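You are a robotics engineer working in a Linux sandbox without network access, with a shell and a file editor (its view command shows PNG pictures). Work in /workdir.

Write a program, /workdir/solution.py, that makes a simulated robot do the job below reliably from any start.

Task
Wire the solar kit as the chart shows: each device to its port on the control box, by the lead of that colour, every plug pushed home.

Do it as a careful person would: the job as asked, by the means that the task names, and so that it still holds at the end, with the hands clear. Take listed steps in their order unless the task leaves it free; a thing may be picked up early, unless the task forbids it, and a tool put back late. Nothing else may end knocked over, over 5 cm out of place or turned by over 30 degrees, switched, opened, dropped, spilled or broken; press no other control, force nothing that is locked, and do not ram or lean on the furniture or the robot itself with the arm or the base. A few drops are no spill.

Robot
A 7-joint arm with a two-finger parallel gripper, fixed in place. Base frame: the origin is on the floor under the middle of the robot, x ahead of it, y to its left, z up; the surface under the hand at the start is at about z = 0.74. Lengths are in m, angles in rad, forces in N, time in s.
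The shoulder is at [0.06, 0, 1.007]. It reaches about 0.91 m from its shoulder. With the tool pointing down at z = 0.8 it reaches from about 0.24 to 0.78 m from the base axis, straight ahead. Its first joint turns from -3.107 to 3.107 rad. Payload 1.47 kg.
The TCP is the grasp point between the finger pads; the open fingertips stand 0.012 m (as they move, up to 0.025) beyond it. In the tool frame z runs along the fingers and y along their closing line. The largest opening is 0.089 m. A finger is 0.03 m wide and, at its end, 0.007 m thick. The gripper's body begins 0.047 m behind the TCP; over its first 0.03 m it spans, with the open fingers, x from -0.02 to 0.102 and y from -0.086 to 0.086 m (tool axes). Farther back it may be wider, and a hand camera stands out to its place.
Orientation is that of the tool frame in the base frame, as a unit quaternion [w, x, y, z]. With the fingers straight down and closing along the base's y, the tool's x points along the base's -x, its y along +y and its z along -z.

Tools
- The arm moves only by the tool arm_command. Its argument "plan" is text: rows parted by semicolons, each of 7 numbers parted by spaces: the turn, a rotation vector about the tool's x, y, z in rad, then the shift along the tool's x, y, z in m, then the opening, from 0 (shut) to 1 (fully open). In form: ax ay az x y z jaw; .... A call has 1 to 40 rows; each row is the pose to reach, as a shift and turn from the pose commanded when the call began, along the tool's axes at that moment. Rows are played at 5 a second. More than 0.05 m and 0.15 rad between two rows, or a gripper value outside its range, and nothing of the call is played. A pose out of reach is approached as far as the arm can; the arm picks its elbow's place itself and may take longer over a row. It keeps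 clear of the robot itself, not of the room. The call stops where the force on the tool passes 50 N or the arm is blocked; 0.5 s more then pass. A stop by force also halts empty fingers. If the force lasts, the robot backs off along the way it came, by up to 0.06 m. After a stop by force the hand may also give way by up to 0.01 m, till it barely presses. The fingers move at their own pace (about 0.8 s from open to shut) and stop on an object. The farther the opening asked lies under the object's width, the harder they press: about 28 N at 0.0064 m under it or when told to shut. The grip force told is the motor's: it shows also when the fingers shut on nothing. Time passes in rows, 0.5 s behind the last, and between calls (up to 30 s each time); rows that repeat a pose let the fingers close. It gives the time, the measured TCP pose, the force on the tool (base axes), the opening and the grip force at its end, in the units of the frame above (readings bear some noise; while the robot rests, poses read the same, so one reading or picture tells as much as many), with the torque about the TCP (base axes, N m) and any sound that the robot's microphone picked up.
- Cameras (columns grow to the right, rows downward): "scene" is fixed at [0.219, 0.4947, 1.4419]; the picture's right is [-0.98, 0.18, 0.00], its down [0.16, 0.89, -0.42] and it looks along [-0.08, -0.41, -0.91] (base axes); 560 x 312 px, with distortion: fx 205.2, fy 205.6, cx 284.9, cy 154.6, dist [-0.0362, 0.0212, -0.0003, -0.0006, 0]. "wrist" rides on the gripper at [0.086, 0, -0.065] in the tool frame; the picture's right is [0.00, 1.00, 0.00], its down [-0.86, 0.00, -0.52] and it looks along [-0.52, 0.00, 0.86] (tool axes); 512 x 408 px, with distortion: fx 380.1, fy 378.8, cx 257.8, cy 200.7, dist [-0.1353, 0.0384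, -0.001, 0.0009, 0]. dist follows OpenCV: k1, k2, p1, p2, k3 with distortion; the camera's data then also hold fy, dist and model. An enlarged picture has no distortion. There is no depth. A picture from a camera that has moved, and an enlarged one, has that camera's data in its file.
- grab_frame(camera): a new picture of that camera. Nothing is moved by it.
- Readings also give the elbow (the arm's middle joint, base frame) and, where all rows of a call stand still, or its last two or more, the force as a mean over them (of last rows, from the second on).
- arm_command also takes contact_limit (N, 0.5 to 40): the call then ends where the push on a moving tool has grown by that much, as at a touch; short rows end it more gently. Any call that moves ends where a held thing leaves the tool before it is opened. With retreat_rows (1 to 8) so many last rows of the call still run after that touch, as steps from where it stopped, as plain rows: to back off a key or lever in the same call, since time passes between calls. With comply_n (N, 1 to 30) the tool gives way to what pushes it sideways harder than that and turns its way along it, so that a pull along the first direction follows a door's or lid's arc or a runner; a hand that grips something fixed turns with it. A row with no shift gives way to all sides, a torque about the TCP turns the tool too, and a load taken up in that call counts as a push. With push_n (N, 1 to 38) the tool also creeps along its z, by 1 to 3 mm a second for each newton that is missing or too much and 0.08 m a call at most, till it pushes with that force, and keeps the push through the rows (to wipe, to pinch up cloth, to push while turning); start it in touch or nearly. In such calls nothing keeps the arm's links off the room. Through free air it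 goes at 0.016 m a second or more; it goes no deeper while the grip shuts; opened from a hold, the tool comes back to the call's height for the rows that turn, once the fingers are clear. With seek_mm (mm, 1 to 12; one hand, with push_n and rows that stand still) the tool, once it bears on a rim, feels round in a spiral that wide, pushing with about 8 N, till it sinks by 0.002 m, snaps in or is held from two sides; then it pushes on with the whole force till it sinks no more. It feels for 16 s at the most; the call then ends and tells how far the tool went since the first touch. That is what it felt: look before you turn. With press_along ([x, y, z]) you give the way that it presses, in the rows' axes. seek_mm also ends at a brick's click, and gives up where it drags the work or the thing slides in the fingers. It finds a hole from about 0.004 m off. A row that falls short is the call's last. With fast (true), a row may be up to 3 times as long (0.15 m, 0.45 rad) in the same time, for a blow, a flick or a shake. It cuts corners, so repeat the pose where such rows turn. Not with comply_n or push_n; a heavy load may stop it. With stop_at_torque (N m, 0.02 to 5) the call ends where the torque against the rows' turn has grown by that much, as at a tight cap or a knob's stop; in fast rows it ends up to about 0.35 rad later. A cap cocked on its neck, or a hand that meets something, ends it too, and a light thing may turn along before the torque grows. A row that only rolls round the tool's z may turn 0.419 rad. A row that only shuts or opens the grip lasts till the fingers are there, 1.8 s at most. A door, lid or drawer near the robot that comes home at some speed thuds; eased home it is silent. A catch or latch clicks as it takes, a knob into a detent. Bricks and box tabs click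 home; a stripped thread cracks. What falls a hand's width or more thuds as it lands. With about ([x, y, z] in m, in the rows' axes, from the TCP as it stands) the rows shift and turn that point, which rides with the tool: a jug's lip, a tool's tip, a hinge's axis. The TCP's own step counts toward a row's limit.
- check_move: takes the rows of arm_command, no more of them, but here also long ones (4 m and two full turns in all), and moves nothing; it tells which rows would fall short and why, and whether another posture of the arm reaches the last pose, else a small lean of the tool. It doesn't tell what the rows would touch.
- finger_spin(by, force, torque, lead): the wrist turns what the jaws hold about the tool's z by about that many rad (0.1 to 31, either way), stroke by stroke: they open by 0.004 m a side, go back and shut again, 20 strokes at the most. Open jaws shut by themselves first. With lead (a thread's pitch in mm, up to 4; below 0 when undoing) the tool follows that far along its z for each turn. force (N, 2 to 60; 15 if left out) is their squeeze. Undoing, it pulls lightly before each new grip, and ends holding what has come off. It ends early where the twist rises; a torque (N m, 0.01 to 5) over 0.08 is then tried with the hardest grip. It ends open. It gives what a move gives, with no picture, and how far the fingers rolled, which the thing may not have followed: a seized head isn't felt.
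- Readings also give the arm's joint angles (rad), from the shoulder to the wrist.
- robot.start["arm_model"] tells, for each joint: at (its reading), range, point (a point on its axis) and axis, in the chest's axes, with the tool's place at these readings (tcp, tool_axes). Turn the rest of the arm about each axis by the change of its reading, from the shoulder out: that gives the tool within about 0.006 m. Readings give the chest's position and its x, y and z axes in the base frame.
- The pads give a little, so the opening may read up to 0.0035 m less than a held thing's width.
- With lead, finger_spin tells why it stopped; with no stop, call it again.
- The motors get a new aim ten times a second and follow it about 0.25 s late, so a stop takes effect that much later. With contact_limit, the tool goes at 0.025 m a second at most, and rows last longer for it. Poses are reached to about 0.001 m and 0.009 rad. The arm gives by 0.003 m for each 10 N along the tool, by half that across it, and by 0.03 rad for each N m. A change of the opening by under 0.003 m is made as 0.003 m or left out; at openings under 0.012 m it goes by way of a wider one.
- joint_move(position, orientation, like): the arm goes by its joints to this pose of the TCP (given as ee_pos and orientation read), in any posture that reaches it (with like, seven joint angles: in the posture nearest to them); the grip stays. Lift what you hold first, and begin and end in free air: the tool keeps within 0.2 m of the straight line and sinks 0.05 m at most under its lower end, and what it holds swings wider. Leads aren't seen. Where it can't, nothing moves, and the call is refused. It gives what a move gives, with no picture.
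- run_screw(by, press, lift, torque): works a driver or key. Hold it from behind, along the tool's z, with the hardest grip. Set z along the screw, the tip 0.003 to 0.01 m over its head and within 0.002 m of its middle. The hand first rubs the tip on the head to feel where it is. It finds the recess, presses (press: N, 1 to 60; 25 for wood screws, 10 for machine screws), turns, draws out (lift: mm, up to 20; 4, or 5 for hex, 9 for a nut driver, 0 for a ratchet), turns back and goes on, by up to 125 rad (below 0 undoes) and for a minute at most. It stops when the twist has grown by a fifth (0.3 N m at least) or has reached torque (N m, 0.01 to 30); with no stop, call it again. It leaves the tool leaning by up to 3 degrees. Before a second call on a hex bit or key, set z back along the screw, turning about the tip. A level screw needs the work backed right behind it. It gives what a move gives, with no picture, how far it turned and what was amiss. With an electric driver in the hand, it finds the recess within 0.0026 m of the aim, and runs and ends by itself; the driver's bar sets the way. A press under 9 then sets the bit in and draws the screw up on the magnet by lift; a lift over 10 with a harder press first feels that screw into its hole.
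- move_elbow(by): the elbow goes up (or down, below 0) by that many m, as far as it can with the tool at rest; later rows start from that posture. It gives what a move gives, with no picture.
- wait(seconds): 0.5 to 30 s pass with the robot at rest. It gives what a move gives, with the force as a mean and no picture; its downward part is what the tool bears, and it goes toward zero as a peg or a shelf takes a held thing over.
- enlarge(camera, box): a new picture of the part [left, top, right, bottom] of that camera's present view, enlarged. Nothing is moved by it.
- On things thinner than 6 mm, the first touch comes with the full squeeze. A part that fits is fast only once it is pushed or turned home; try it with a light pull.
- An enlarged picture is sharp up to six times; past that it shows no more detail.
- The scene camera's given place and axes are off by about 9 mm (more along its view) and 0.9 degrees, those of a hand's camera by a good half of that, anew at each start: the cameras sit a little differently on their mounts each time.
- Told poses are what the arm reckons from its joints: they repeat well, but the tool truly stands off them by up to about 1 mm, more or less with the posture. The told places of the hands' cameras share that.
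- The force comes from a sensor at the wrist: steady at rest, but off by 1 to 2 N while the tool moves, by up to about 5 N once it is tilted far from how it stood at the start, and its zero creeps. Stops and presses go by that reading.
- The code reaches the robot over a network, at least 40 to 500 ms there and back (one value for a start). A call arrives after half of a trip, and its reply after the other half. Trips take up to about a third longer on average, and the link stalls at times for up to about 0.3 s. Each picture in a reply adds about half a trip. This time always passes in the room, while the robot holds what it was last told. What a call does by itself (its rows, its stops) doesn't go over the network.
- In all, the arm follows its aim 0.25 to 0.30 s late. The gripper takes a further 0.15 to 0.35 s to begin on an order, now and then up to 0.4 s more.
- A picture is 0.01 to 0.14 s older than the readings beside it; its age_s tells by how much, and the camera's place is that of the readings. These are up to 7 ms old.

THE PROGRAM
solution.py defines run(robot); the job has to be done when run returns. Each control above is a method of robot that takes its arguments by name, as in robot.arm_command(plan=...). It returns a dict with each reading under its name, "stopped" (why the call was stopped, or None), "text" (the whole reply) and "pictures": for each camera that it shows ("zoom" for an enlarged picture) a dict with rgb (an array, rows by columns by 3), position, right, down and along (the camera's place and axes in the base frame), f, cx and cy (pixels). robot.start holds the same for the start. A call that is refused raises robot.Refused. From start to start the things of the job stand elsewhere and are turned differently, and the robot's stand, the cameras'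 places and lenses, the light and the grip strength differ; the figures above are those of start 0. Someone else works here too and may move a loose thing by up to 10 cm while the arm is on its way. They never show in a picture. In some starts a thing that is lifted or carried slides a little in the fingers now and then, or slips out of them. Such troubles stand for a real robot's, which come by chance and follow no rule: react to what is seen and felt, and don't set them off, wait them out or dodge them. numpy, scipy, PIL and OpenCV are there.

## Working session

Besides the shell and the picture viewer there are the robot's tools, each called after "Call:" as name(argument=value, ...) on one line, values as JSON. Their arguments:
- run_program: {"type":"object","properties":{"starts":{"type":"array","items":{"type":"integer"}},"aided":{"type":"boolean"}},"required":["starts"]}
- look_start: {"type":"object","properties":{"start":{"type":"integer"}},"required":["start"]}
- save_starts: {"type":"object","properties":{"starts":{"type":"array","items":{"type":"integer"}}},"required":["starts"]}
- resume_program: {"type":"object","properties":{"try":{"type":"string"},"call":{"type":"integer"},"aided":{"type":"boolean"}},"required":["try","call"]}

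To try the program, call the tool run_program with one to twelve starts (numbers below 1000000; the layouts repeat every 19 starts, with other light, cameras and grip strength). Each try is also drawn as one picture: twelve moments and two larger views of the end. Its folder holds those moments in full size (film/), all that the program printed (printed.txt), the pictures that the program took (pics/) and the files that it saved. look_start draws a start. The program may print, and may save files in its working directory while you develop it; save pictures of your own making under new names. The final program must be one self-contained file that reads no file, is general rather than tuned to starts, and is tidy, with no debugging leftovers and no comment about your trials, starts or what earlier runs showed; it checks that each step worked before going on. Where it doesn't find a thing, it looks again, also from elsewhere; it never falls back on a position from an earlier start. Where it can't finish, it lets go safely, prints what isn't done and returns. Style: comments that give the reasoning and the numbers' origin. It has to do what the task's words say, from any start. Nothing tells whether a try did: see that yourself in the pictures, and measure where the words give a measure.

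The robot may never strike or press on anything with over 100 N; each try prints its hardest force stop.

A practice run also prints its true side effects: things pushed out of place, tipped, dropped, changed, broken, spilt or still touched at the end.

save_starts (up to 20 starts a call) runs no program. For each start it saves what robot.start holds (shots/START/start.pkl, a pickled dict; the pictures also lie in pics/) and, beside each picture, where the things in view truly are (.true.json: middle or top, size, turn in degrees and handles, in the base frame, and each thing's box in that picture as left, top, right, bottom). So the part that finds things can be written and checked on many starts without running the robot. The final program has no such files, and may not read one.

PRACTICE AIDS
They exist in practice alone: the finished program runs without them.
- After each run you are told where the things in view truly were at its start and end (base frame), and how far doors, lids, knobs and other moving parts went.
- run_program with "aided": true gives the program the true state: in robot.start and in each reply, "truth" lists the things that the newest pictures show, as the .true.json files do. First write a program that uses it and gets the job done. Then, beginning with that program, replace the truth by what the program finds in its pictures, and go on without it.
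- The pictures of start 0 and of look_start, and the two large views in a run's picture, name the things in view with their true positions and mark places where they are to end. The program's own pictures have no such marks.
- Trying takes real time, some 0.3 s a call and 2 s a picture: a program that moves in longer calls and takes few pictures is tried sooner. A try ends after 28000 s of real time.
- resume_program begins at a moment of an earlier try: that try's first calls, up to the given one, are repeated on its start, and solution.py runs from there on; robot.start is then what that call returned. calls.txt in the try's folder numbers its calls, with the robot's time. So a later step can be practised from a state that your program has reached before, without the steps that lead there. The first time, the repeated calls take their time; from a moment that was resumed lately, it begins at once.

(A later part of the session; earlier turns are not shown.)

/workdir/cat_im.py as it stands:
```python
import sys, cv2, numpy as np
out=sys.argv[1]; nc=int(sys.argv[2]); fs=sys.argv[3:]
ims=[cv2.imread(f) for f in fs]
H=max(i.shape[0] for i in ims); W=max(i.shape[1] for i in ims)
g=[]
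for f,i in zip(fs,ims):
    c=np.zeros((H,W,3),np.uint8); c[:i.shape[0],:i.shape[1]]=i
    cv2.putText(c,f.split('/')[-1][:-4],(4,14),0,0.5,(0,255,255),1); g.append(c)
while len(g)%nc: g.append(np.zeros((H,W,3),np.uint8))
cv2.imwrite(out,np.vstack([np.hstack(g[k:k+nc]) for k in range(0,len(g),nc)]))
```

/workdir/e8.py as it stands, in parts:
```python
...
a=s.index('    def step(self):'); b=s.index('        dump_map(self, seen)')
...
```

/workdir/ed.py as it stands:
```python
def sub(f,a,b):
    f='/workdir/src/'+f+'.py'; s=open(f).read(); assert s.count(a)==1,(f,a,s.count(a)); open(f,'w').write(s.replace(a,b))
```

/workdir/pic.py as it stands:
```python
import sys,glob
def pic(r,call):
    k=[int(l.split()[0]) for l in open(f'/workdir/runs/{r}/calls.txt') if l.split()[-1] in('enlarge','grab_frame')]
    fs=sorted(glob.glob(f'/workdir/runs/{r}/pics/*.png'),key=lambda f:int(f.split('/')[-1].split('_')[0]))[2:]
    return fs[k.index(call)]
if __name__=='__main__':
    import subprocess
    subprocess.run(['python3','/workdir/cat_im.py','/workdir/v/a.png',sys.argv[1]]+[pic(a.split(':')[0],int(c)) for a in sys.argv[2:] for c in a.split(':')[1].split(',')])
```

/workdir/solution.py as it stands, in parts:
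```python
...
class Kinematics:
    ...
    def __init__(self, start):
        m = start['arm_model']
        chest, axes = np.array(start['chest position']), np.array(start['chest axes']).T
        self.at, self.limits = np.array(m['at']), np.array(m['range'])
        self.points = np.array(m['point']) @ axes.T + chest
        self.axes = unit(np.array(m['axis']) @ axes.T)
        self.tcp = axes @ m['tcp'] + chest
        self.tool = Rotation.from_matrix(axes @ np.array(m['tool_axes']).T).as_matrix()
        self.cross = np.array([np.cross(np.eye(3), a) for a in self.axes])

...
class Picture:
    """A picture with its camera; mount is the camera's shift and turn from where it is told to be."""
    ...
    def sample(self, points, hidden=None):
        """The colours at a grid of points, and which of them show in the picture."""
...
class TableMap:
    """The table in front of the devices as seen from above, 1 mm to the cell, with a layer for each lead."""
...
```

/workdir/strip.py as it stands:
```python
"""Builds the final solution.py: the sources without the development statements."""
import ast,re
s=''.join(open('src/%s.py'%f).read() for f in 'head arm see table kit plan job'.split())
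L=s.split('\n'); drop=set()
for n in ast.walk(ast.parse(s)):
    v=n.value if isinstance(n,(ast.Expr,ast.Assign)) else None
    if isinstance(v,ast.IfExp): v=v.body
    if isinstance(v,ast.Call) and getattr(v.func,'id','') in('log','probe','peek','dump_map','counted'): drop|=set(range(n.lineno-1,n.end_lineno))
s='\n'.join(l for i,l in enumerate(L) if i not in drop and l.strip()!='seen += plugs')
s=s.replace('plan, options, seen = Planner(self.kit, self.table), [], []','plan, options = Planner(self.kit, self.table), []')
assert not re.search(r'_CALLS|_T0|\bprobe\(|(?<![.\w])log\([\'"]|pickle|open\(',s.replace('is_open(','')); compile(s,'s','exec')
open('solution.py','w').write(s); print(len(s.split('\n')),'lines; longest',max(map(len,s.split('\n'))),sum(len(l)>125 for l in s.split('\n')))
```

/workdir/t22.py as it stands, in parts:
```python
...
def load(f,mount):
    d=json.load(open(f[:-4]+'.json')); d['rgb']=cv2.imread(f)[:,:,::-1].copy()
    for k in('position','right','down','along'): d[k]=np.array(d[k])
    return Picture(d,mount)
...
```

View /workdir/v/a.png

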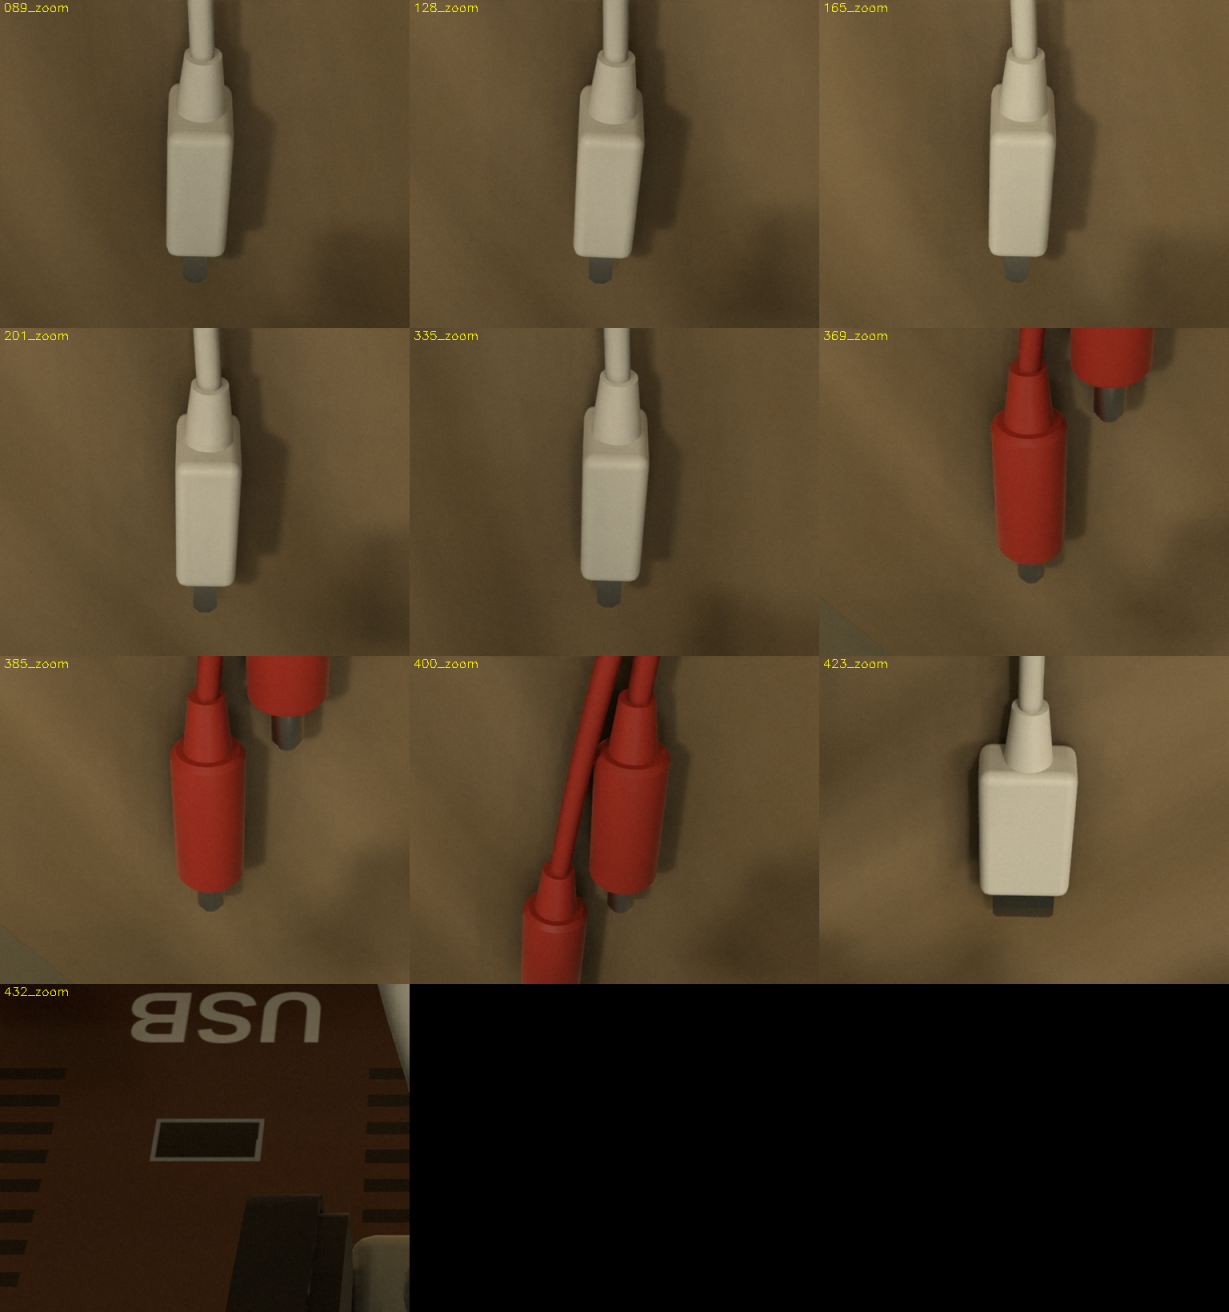

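```bash
cd /workdir && cat > t40.py <<'EOF'
# t40.py RUN ox,oy,yaw_deg rounds : rebuilds table views of a clean run -> v/a.png
import sys,json,glob,cv2,numpy as np
from PIL import Image
from solution import *
from pic import pic
run=sys.argv[1]; ox,oy,yaw=map(float,sys.argv[2].split(',')); yaw=np.radians(yaw)
L=[l.split() for l in open(f'runs/{run}/calls.txt')]; G=[int(l[0]) for l in L if l[-1]=='grab_frame']
first=int(sys.argv[4]) if len(sys.argv)>4 else 1
T=[]
for r in map(int,sys.argv[3].split(',')):
    M=TableMap(np.array([ox,oy,0]),yaw,lambda p:np.ones(p.shape[:-1],bool)); out=np.zeros((*M.SHAPE,3),np.uint8); rng=np.full(M.SHAPE,9.)
    for c in G[first+3*(r-1):first+3*r]:
        f=pic(run,c); d=json.load(open(f[:-4]+'.json')); d['rgb']=np.array(Image.open(f).convert('RGB')); d['position']=np.array(d['position'])
        P=Picture(d); rgb,ins=P.sample(M.cells); dist=np.linalg.norm(M.cells-P.c,axis=-1); b=ins&(dist<rng); rng[b]=dist[b]; out[b]=np.clip(rgb[b]*1.3,0,255)
    im=np.ascontiguousarray(out[::-1,::-1,::-1]); im=cv2.resize(im,None,fx=.75,fy=.75,interpolation=cv2.INTER_AREA); cv2.putText(im,'r%d'%r,(2,14),0,0.5,(0,255,255),1); T.append(im)
T+=[T[0]*0]*(-len(T)%2); cv2.imwrite('v/a.png',np.vstack([np.hstack(T[i:i+2]) for i in range(0,len(T),2)]))
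EOF
python3 t40.py 045_start78 0.44,0.485,45 1,2,4,12,14,15,17,20
```

```text
(no output)
```

View /workdir/v/a.png

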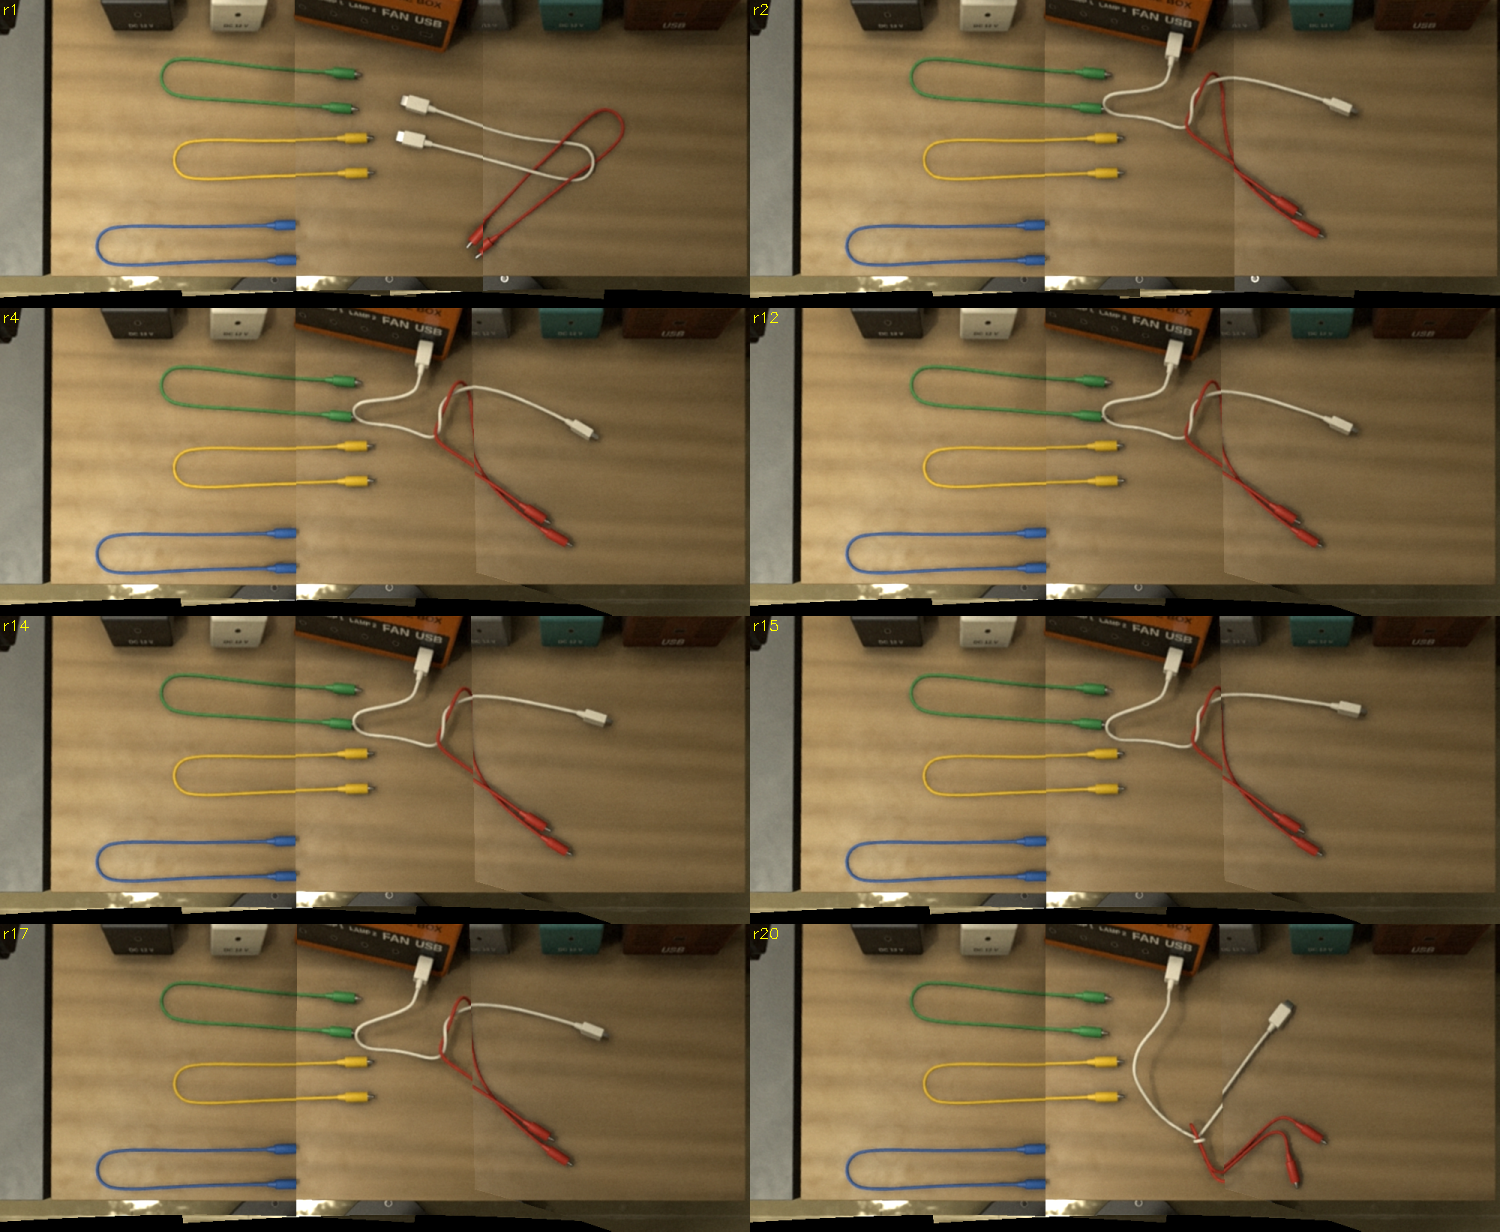

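```bash
cd /workdir && python3 t40.py 045_start78 0.44,0.485,45 27,28,29,30,33,34 && cp v/a.png v/b.png && python3 pic.py 3 045_start78:658,767,777,1023,1033,1055
```

```text
(no output)
```

View /workdir/v/b.png

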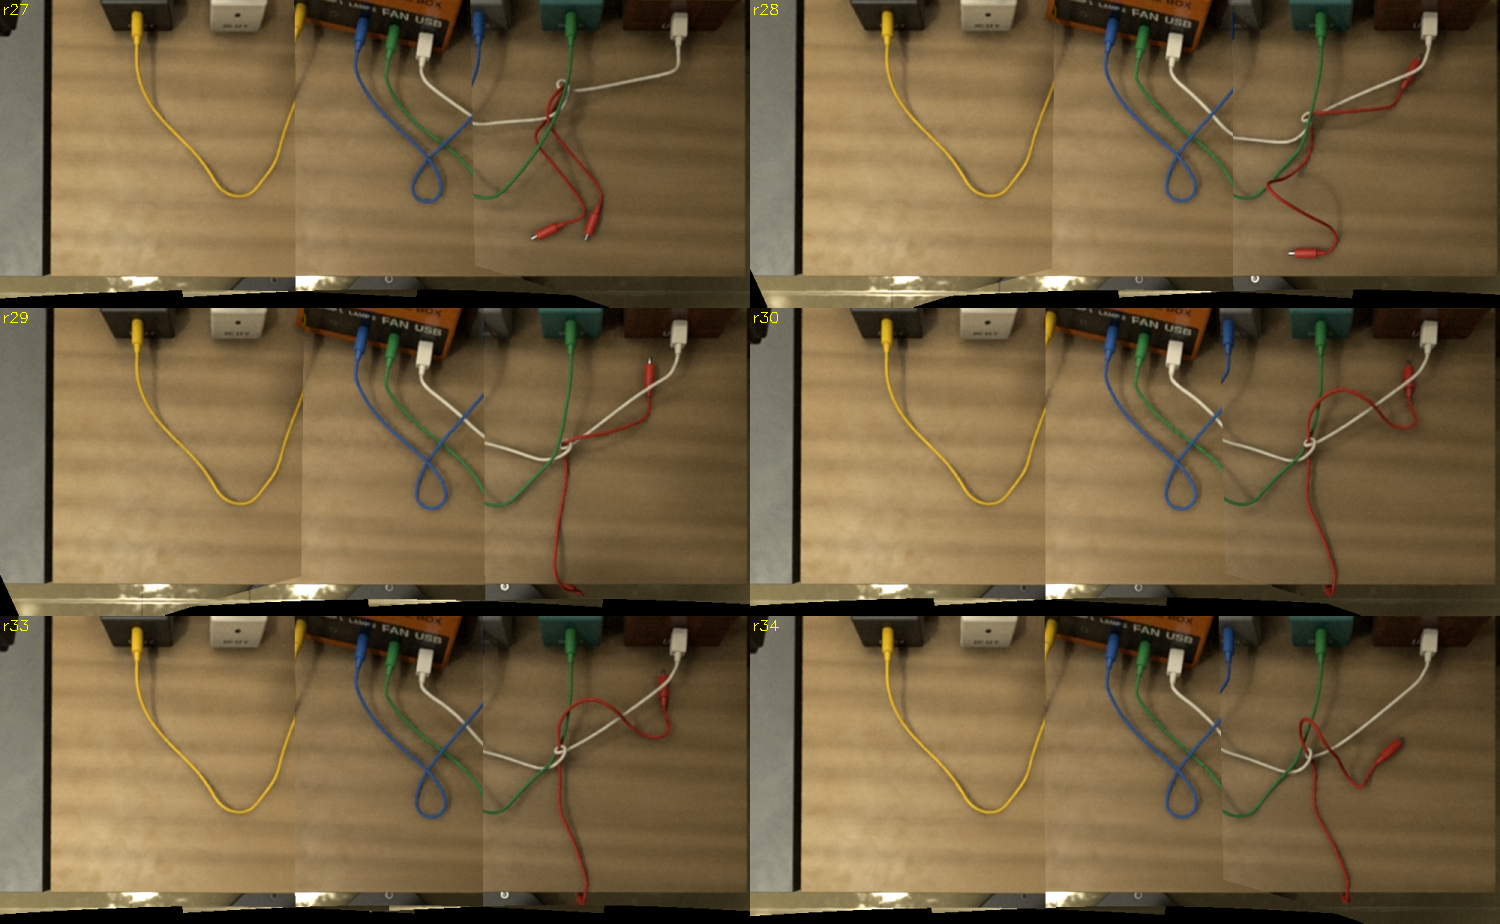

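View /workdir/v/a.png

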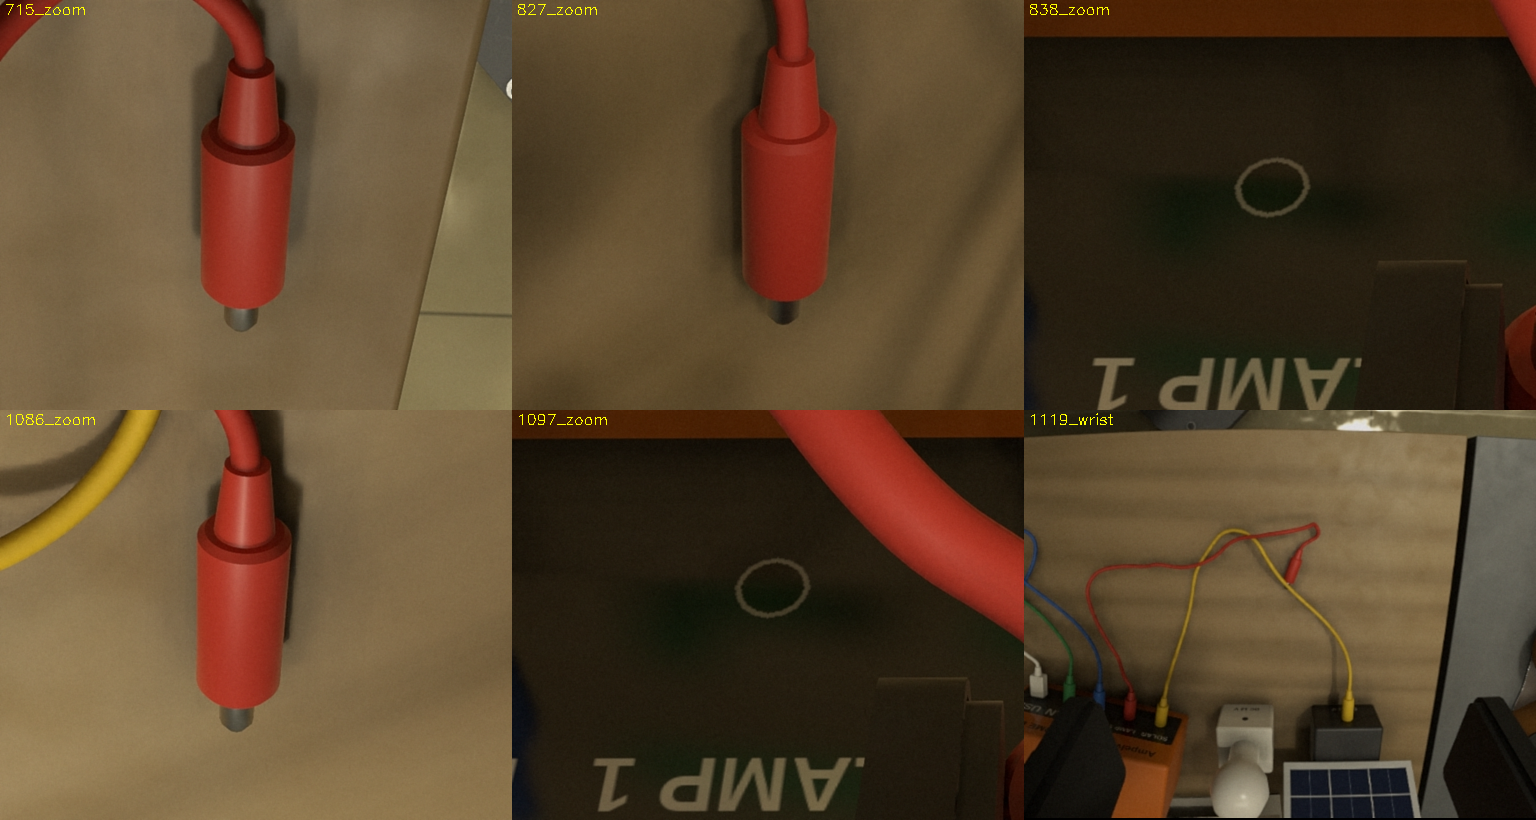

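```bash
cd /workdir && cat > rounds.py <<'EOF'
import sys,re
for run in sys.argv[1:]:
    L=[l.split() for l in open(f'runs/{run}/calls.txt')]
    s=''.join({'arm_command':'a','joint_move':'J','grab_frame':'G','enlarge':'E','wait':'W'}[l[-1]] for l in L)
    parts=re.split(r'GJ+a*GJ+a*G',s)
    print(run,len(parts)-1,' | '.join(re.sub(r'a{4,}',lambda m:'a%d'%len(m.group()),p) for p in parts[1:]))
EOF
python3 rounds.py 045_start{47,48,60,69,77}
cat > ends.py <<'EOF'
# the last ten enlarged pictures of each run, one row a run -> v/a.png
import sys,cv2,numpy as np
from pic import pic
rows=[]
for run in sys.argv[1:]:
    E=[int(l.split()[0]) for l in open(f'runs/{run}/calls.txt') if l.split()[-1]=='enlarge'][-10:]
    r=np.hstack([cv2.resize(cv2.resize(cv2.imread(pic(run,c)),(512,410))[:,136:376],(150,256),interpolation=cv2.INTER_AREA) for c in E]); cv2.putText(r,run,(2,14),0,0.5,(0,255,255),1); rows.append(r)
cv2.imwrite('v/a.png',np.vstack(rows))
EOF
python3 ends.py 045_start{47,48,60,69,77}
```

```text
045_start47 11 aJJEa6WaaEa18Ja | aJJEa7Ea20Ja | aJJEa6WaaEa18Ja | aJJa9Ja | aJJEa6EaEa23Ja | aJEa6WaaEa18Ja | aJJEa7Ea19Ja | aJEa6WaaEa17Ja | aJEa6Ea19Ja | aJEa6WaaEa18Ja | aJJEa6Ea19JEJEJEJJEJEJEJEJJEJEJEa
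045_start48 20 aJJEa6WaaEa16Ja | aJEa6WaaEa19Ja | aJJEa6Ea20Ja | aJJEa7Ea21Ja | aJJa5Ja | aJEa6WaaEa17Ja | aJJEa6Ea17Ja | aJJa5Ja | aJJa10Ja | aJJEa6WaaEa18Ja | aJJa10Ja | aJJEa6Ea18Ja | aJa10JJa | aJJa5Ja | aJJa6Wa6Ja | aJa10Ja | aJa5Ja | aJa6Wa6Ja | aJJEa6WaaEa22Ja | aJEa6Ea19JJEJEJEJJEJEJEJJEJEJEJEa
045_start60 15 aJJEa6WaaEa17Ja | aJJa9Ja | aJJEa6Ea21Ja | aJa5Wa6Ja | aJEa6WaaEa37JJaEa43Ja | aJEa6WaaEa20Ja | aJJEa7Ea18Ja | aJa10Ja | aJJa10Ja | aJJEa6Ea17Ja | aJJEa6WaaEa19Ja | aJJEa6Ea19Ja | aJa6Wa6Ja | aJEa6WaaEa18Ja | aJJEa6Ea18JJEJEaJJEJJEJEJEJEJEJEJEa
045_start69 15 aJJEa6WaaEa19Ja | aJJEa7Ea19Ja | aJJa6Ja | aJJEa6WaaEa18Ja | aJJa5Ja | aJEa6WaaEa18Ja | aJJa10Ja | aJJEa7Ea20Ja | aJEa6WaaEa19Ja | aJJa9Ja | aJJEa6Ea19Ja | aJJa10Ja | aJa10Ja | aJEa6Ea18Ja | aJEa6WaaEa20JaGJGaJEa6Ea49JJEJEJEJJEJJEJEJEJJEJEJEa
045_start77 11 aJJEa6WaaEa18Ja | aJJEa6Ea20Ja | aJa5Wa6Ja | aJEa6WaaEa17Ja | aJJEa7Ea20Ja | aJEa6WaaEa18Ja | aJEa6Ea17Ja | aJEa6WaaEa17Ja | aJJEa6Ea24Ja | aJEa6WaaEa17Ja | aJJEa7Ea19JJEJEJJEJJEJEJEJJEJEJEJEa
```

View /workdir/v/a.png

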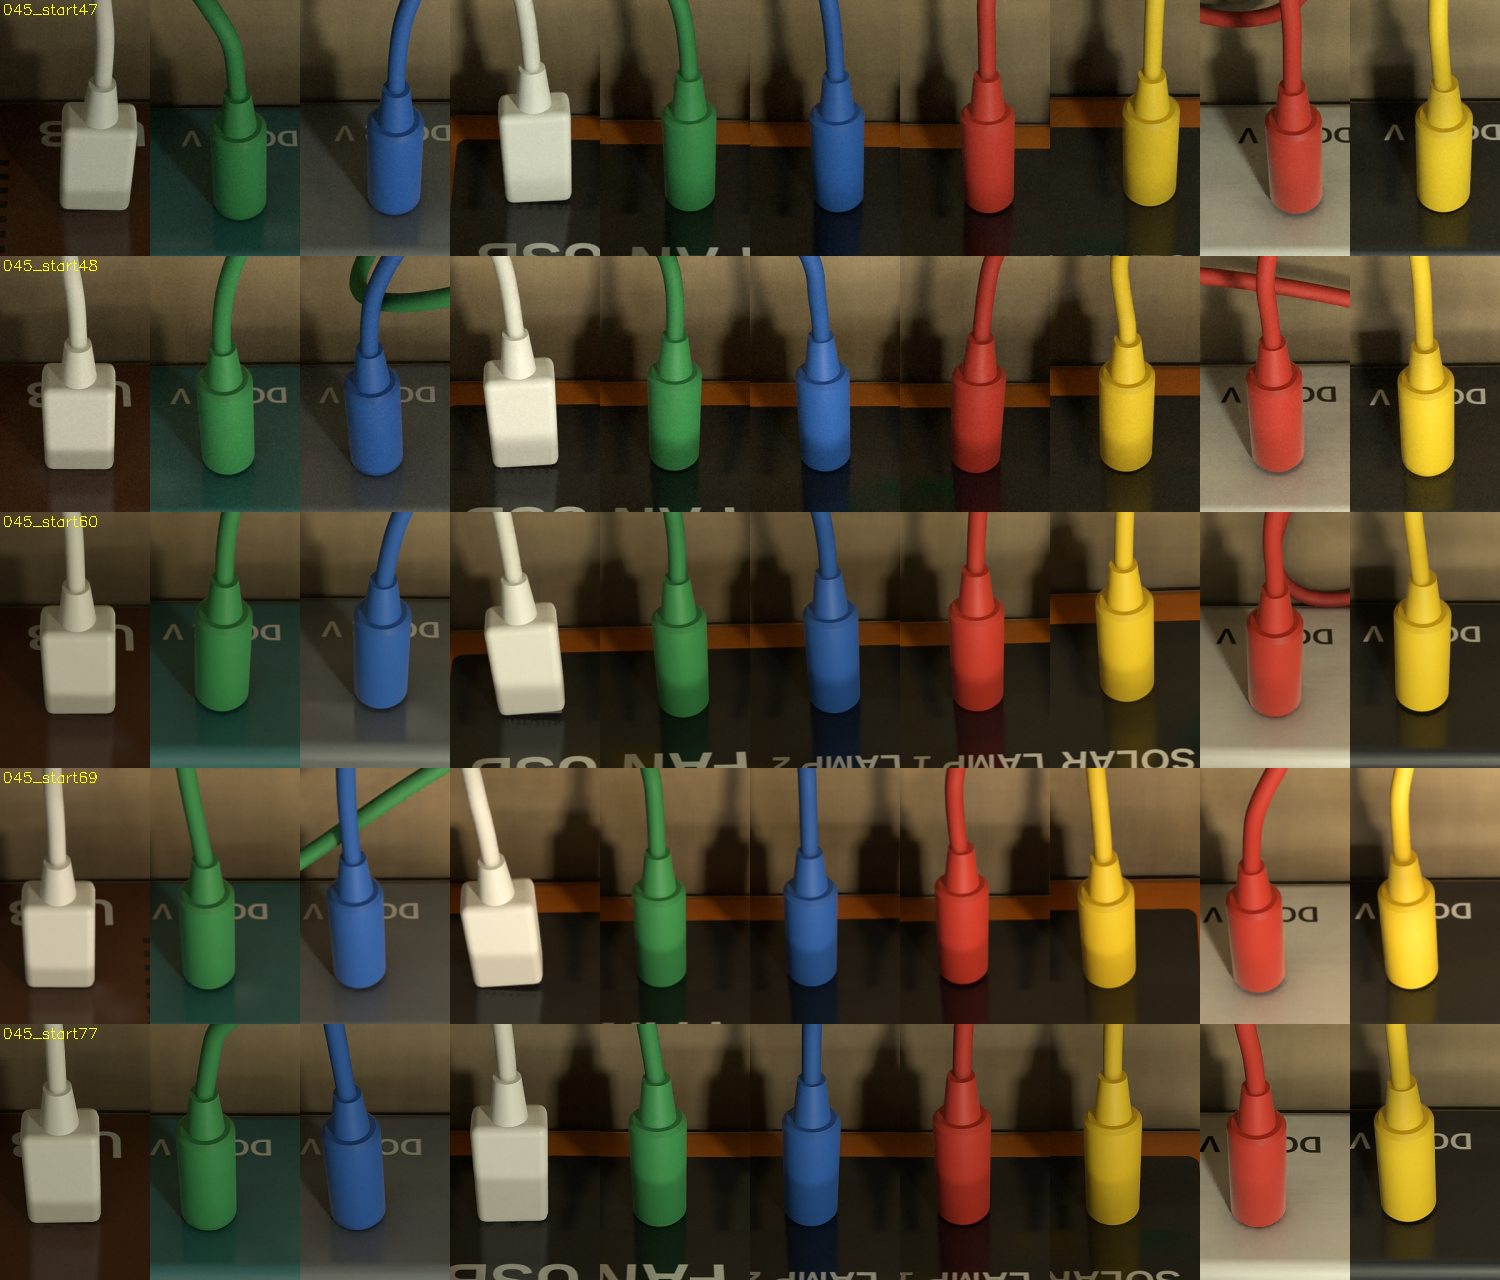

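```bash
cd /workdir && python3 - <<'EOF'
from ed import sub
sub('job','''"""Ten rounds are the least; the rest is for plugs that have to be freed first, and for mishaps."""''',
 '''"""Ten rounds are the least. The rest is for mishaps and for tangles, which can take many small moves."""''')
sub('job','for _ in range(36):','for _ in range(80):')
sub('job','if setbacks == 3:','if setbacks == 5:')
EOF
python3 strip.py && python3 -c "import solution" && cp solution.py solution_046.py && cp -r src src_046 && tail -36 solution.py
```

```text
1758 lines; longest 120 0
            hold = Hold(standing(place, arm.R, jaw), arm.R, jaw, arm.opening)
            self.lay_down(hold, hold.p, hold.R)
        arm.move([(arm.p + UP * 0.05, arm.R), (aloft(arm.p), arm.R)])
        for socket in kit.sockets:
            if not socket.home:
                print('Not done: the %s lead is not %s the %s.' % (
                    socket.colour, 'pushed home in' if socket.filled else 'in', socket.name))

    def work(self):
        """Ten rounds are the least. The rest is for mishaps and for tangles, which can take many small moves."""
        kit, setbacks = self.kit, 0
        if not kit.survey():
            return
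        for _ in range(80):
            if setbacks == 5:
                break
            if all(socket.filled for socket in kit.sockets):
                if self.inspect():
                    return
                setbacks += 1
            elif not self.map_table():
                setbacks += not (kit.find_box(bearing(kit.box)) and self.map_table())
            elif not self.step():
                # Nothing could be done. New pictures may show more, and what failed once may work the next time.
                setbacks, self.tried = setbacks + 1, []
                kit.find_missing()
        self.inspect()


def run(robot):
    job = Job(robot)
    try:
        job.work()
    except robot.Refused as refusal:
        print('Stopped, since the robot refused a move:', refusal)
    job.finish()
```

Call:
run_program(starts=[97,80,81,87,89,90])

```text
start 97: the program ran to its end; ended at 2876 s after 1079 calls; force stops 0; side effects: none; picture: runs/046_start97/film.png
truly, at the start (base frame, m): yellow lead middle [0.224, 0.468, 0.742]; yellow plug middle [0.307, 0.356, 0.746], turned -134.0 degrees; yellow plug middle [0.338, 0.389, 0.746], turned -134.0 degrees; red lead middle [0.499, 0.171, 0.744]; red plug middle [0.361, 0.168, 0.746], turned 81.0 degrees; red plug middle [0.363, 0.19, 0.746], turned 93.0 degrees; blue lead middle [0.074, 0.46, 0.742]; green lead middle [0.281, 0.55, 0.742]; green plug middle [0.352, 0.43, 0.746], turned -140.0 degrees; green plug middle [0.386, 0.459, 0.746], turned -140.0 degrees; white lead middle [0.477, 0.231, 0.744]; white plug middle [0.39, 0.335, 0.745], turned 32.0 degrees; white plug middle [0.425, 0.363, 0.745], turned 29.0 degrees
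truly, at the end (base frame, m): yellow lead middle [0.247, 0.551, 0.753]; yellow plug middle [0.389, 0.529, 0.777], turned -57.0 degrees; yellow plug middle [0.226, 0.678, 0.776], turned -44.0 degrees; red lead middle [0.343, 0.532, 0.76]; red plug middle [0.312, 0.593, 0.776], turned -42.0 degrees; red plug middle [0.41, 0.498, 0.775], turned 122.0 degrees; blue lead middle [0.407, 0.331, 0.757]; blue plug middle [0.43, 0.466, 0.776], turned -57.0 degrees; blue plug middle [0.551, 0.353, 0.777], turned -45.0 degrees; green lead middle [0.468, 0.283, 0.756]; green plug middle [0.451, 0.433, 0.776], turned -55.0 degrees; white lead middle [0.299, 0.528, 0.768]; white plug middle [0.47, 0.403, 0.775], turned -62.0 degrees; white plug middle [0.133, 0.586, 0.749], turned 38.0 degrees
Not done: the white lead is not in the radio.

start 80: the program ran to its end; ended at 1194 s after 527 calls; force stops 0; side effects: none; picture: runs/046_start80/film.png
truly, at the start (base frame, m): yellow lead middle [0.178, 0.435, 0.743]; yellow plug middle [0.301, 0.372, 0.746], turned -109.0 degrees; yellow plug middle [0.316, 0.415, 0.746], turned -110.0 degrees; red lead middle [0.468, 0.068, 0.742]; red plug middle [0.415, 0.197, 0.746], turned 13.0 degrees; red plug middle [0.459, 0.207, 0.746], turned 13.0 degrees; blue lead middle [0.168, 0.39, 0.743]; blue plug middle [0.253, 0.289, 0.746], turned -125.0 degrees; blue plug middle [0.291, 0.312, 0.746], turned -124.0 degrees; green lead middle [0.255, 0.441, 0.743]; green plug middle [0.355, 0.375, 0.746], turned -96.0 degrees; green plug middle [0.403, 0.402, 0.746], turned -113.0 degrees; white lead middle [0.588, 0.099, 0.742]; white plug middle [0.546, 0.232, 0.745], turned 8.0 degrees; white plug middle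 [0.59, 0.238, 0.745], turned 8.0 degrees
truly, at the end (base frame, m): yellow lead middle [0.275, 0.474, 0.759]; yellow plug middle [0.402, 0.492, 0.776], turned -43.0 degrees; yellow plug middle [0.261, 0.643, 0.777], turned 135.0 degrees; red lead middle [0.344, 0.455, 0.762]; red plug middle [0.429, 0.467, 0.776], turned -45.0 degrees; red plug middle [0.347, 0.559, 0.777], turned 138.0 degrees; blue lead middle [0.482, 0.324, 0.76]; blue plug middle [0.456, 0.44, 0.776], turned -45.0 degrees; blue plug middle [0.587, 0.318, 0.777], turned -41.0 degrees; green lead middle [0.504, 0.264, 0.761]; green plug middle [0.484, 0.413, 0.776], turned -43.0 degrees; green plug middle [0.665, 0.241, 0.776], turned -46.0 degrees; white lead middle [0.568, 0.202, 0.754]; white plug middle [0.511, 0.387, 0.776], turned -43.0 degrees; white plug middle [0.755, 0.149, 0.776], turned 130.0 degrees

start 81: the program ran to its end; ended at 1097 s after 500 calls; force stops 0; side effects: none; picture: runs/046_start81/film.png
truly, at the start (base frame, m): yellow lead middle [0.279, 0.552, 0.743]; yellow plug middle [0.298, 0.419, 0.746], turned -153.0 degrees; yellow plug middle [0.352, 0.427, 0.746], turned -158.0 degrees; red lead middle [0.549, 0.112, 0.742]; red plug middle [0.429, 0.181, 0.746], turned 51.0 degrees; red plug middle [0.457, 0.216, 0.746], turned 51.0 degrees; blue lead middle [0.286, 0.396, 0.742]; blue plug middle [0.36, 0.292, 0.746], turned -155.0 degrees; blue plug middle [0.401, 0.311, 0.746], turned -155.0 degrees; green lead middle [0.297, 0.59, 0.744]; green plug middle [0.387, 0.478, 0.746], turned -126.0 degrees; green plug middle [0.419, 0.526, 0.746], turned -136.0 degrees; white lead middle [0.648, 0.237, 0.742]; white plug middle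 [0.526, 0.304, 0.745], turned 52.0 degrees; white plug middle [0.553, 0.34, 0.745], turned 52.0 degrees
truly, at the end (base frame, m): yellow lead middle [0.332, 0.599, 0.767]; yellow plug middle [0.46, 0.533, 0.777], turned 128.0 degrees; yellow plug middle [0.297, 0.68, 0.777], turned -46.0 degrees; red lead middle [0.376, 0.55, 0.753]; red plug middle [0.484, 0.503, 0.776], turned -52.0 degrees; red plug middle [0.382, 0.594, 0.776], turned 135.0 degrees; blue lead middle [0.527, 0.39, 0.769]; blue plug middle [0.507, 0.474, 0.776], turned -54.0 degrees; blue plug middle [0.623, 0.354, 0.776], turned 138.0 degrees; green lead middle [0.557, 0.295, 0.767]; green plug middle [0.529, 0.443, 0.776], turned -54.0 degrees; green plug middle [0.701, 0.276, 0.777], turned 134.0 degrees; white lead middle [0.606, 0.232, 0.751]; white plug middle [0.555, 0.412, 0.776], turned -47.0 degrees; white plug middle [0.792, 0.184, 0.776], turned 134.0 degrees

start 87: the program ran to its end; ended at 1079 s after 446 calls; force stops 0; side effects: none; picture: runs/046_start87/film.png
truly, at the start (base frame, m): yellow lead middle [0.232, 0.467, 0.742]; yellow plug middle [0.307, 0.35, 0.746], turned -138.0 degrees; yellow plug middle [0.341, 0.38, 0.746], turned -138.0 degrees; red lead middle [0.627, 0.107, 0.742]; red plug middle [0.489, 0.13, 0.746], turned 71.0 degrees; red plug middle [0.504, 0.172, 0.746], turned 71.0 degrees; blue lead middle [0.114, 0.443, 0.742]; blue plug middle [0.19, 0.327, 0.746], turned -137.0 degrees; blue plug middle [0.223, 0.357, 0.746], turned -137.0 degrees; green lead middle [0.333, 0.515, 0.742]; green plug middle [0.396, 0.391, 0.746], turned -144.0 degrees; green plug middle [0.432, 0.417, 0.746], turned -144.0 degrees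; white lead middle [0.488, 0.17, 0.744]; white plug middle [0.387, 0.263, 0.745], turned 38.0 degrees; white plug middle [0.423, 0.29, 0.745], turned 38.0 degrees; red tape gun middle [-0.007, 0.769, 0.769], turned 47.0 degrees
truly, at the end (base frame, m): yellow lead middle [0.267, 0.481, 0.752]; yellow plug middle [0.423, 0.501, 0.776], turned -42.0 degrees; yellow plug middle [0.261, 0.643, 0.776], turned 134.0 degrees; red lead middle [0.326, 0.516, 0.757]; red plug middle [0.452, 0.476, 0.776], turned -42.0 degrees; red plug middle [0.346, 0.559, 0.777], turned 134.0 degrees; blue lead middle [0.507, 0.317, 0.766]; blue plug middle [0.481, 0.451, 0.776], turned -41.0 degrees; blue plug middle [0.587, 0.319, 0.776], turned 135.0 degrees; green lead middle [0.549, 0.263, 0.761]; green plug middle [0.51, 0.426, 0.776], turned -41.0 degrees; green plug middle [0.664, 0.24, 0.775], turned 135.0 degrees; white lead middle [0.578, 0.207, 0.751]; white plug middle [0.539, 0.399, 0.776], turned -37.0 degrees; white plug middle [0.757, 0.149, 0.775], turned 135.0 degrees

start 89: the program ran to its end; ended at 1083 s after 464 calls; force stops 0; side effects: none; picture: runs/046_start89/film.png
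truly, at the start (base frame, m): yellow lead middle [0.15, 0.53, 0.743]; red lead middle [0.426, 0.059, 0.742]; red plug middle [0.361, 0.182, 0.746], turned 19.0 degrees; red plug middle [0.403, 0.197, 0.746], turned 19.0 degrees; blue lead middle [0.066, 0.39, 0.742]; green lead middle [0.186, 0.543, 0.743]; white lead middle [0.561, 0.236, 0.742]; white plug middle [0.435, 0.283, 0.745], turned 68.0 degrees; white plug middle [0.452, 0.325, 0.745], turned 68.0 degrees
truly, at the end (base frame, m): yellow lead middle [0.238, 0.472, 0.76]; yellow plug middle [0.379, 0.469, 0.776], turned -41.0 degrees; yellow plug middle [0.227, 0.608, 0.777], turned -45.0 degrees; red lead middle [0.27, 0.475, 0.757]; red plug middle [0.408, 0.444, 0.776], turned -42.0 degrees; red plug middle [0.31, 0.523, 0.777], turned 133.0 degrees; blue lead middle [0.439, 0.296, 0.761]; blue plug middle [0.436, 0.418, 0.776], turned -42.0 degrees; blue plug middle [0.552, 0.283, 0.777], turned -39.0 degrees; green lead middle [0.517, 0.232, 0.759]; green plug middle [0.465, 0.394, 0.776], turned -41.0 degrees; green plug middle [0.63, 0.205, 0.777], turned 133.0 degrees; white lead middle [0.548, 0.176, 0.75]; white plug middle [0.495, 0.368, 0.776], turned -37.0 degrees

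start 90: the program ran to its end; ended at 1292 s after 544 calls; force stops 0; side effects: none; picture: runs/046_start90/film.png
truly, at the start (base frame, m): yellow lead middle [0.285, 0.465, 0.742]; yellow plug middle [0.345, 0.341, 0.746], turned -143.0 degrees; yellow plug middle [0.382, 0.363, 0.746], turned -144.0 degrees; red lead middle [0.491, 0.091, 0.742]; red plug middle [0.381, 0.176, 0.746], turned 43.0 degrees; red plug middle [0.414, 0.207, 0.746], turned 43.0 degrees; blue lead middle [0.187, 0.371, 0.742]; blue plug middle [0.289, 0.276, 0.746], turned -124.0 degrees; blue plug middle [0.314, 0.313, 0.746], turned -124.0 degrees; green lead middle [0.178, 0.534, 0.743]; green plug middle [0.261, 0.417, 0.746], turned -136.0 degrees; green plug middle [0.291, 0.457, 0.746], turned -137.0 degrees; white lead middle [0.49, 0.179, 0.742]; white plug middle [0.404, 0.293, 0.745], turned 10.0 degrees; white plug middle [0.449, 0.3, 0.745], turned 10.0 degrees
truly, at the end (base frame, m): yellow lead middle [0.152, 0.521, 0.753]; yellow plug middle [0.316, 0.534, 0.776], turned -48.0 degrees; yellow plug middle [0.156, 0.679, 0.776], turned 135.0 degrees; red lead middle [0.183, 0.515, 0.758]; red plug middle [0.343, 0.506, 0.776], turned 134.0 degrees; red plug middle [0.24, 0.594, 0.777], turned -45.0 degrees; blue lead middle [0.327, 0.333, 0.753]; blue plug middle [0.481, 0.353, 0.777], turned -44.0 degrees; blue plug middle [0.369, 0.479, 0.776], turned -46.0 degrees; green lead middle [0.427, 0.295, 0.771]; green plug middle [0.395, 0.451, 0.776], turned -47.0 degrees; green plug middle [0.559, 0.276, 0.776], turned 135.0 degrees; white lead middle [0.501, 0.248, 0.755]; white plug middle [0.422, 0.423, 0.776], turned -43.0 degrees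; white plug middle [0.651, 0.183, 0.776], turned -43.0 degrees
```

```bash
cd /workdir && python3 rounds.py 046_start{97,80,81,87,89,90} && python3 t40.py 046_start97 0.44,0.485,45 1,2,3,4,6,8,12,16
```

```text
046_start97 52 aJJEa6WaaEa20Ja | aJJEa7Ja | aJJa6Ja | aJJEa7Ja | aJJa6Ja | aJJEa7Ja | aJJa6Ja | aJJEa7Ja | aJJa6Ja | aJJa6Ja | aJJa9Ja | aJJEa7Ja | aJJa6Ja | aJJEa7Ja | aJJa6Ja | aJJa10Ja | aJJEa7Ja | aJJa6Ja | aJJEa7Ja | aJJa6Ja | aJJa6Ja | aJJa9Ja | aJJEa7Ja | aJJa6Ja | aJEa7Ja | aJa6Ja | aJa6Ja | aJJa9Ja | aJJa10Ja | aJEa6WaaEa22Ja | aJa9Ja | aJEa6WaaEa19Ja | aJEa6Ea19Ja | aJEa5Ea26Ja | aJJEa13Ja | aJJa6Ja | aJEa6WaaEa18Ja | aJEa6WaaEa17Ja | aJJa10Ja | aJEa6Ea16Ja | aJa10Ja | aJa10Ja | aJEa6Ea21Ja | J | aJJa6Ja | J | aJa6Ja | J | aJa6Ja | J | aJa6Ja | aJJEJEJEJJEJEJEJEJEJEa
046_start80 16 aJJEa6WaaEa17Ja | aJJEa7Ea17Ja | aJEa6WaaEa17Ja | aJEa6WaaEa18Ja | aJJa10Ja | aJa5Ja | aJa5Ja | aJa10Ja | aJEa6Ea18Ja | aJEa6WaaEa17Ja | aJJa9Ja | aJJEa7Ea19Ja | aJEa6WaaEa17Ja | aJJEa7Ea21Ja | aJa10Ja | aJEa6Ea21JJEJEJEJEJEJEJEJEJJEJEa
046_start81 13 aJJEa6WaaEa18Ja | aJJEa7Ea21Ja | aJEa8Ja | aJEa6WaaEa18JJa | aJJEa6Ea23JJa | aJEa6WaaEa18Ja | aJJa11Ja | aJJa9Ja | aJJEa6Ea21Ja | aJJEa6WaaEaEa21Ja | aJJEa6Ea19Ja | aJEa6WaaEa18Ja | aJJEa5Ea23JJEJEJEJJEJEJEJEJEJJEJEa
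046_start87 10 aJEa6WaaEa23Ja | aJEa6Ea19Ja | aJEa6WaaEa17Ja | aJa9Ja | aJEa6Ea19Ja | aJEa6WaaEa17Ja | aJJEa6Ea19Ja | aJEa6WaaEa18Ja | aJJEa6Ea20Ja | aJEa6WaaEa20JaGJGaJJEa6Ea25JJEJEJEJEJEJEJEJEJJEJEa
046_start89 11 aJJEa6WaaEa17Ja | aJJEa6Ea22Ja | aJEa6WaaEa16Ja | aJJEa6Ea20Ja | aJEa6WaaEa18JaGJGaJJEa6WaaEa18Ja | aJEa6WaaEa18Ja | aJJEa7Ea21Ja | aJa9Ja | aJJEa6Ea18Ja | aJa10Ja | aJEa6Ea21JJEJEJEJEJEJEJEJEaJJEJEa
046_start90 15 aJJEa6WaaEa19Ja | aJJEa7Ea23Ja | aJEa6WaaEa18Ja | aJJEa6Ea20JJa | aJEa6WaaEa18Ja | aJJEa7Ea22Ja | aJEa6WaaEa20JJa | aJa10Ja | aJa10Ja | aJa11Ja | aJEa6Ea20Ja | aJJa6Wa6Ja | aJJEa5WaaEa20Ja | aJJa10Ja | aJJEa6Ea20JJEJEJEJJEaJJEJEJEJEJJEJEa
```

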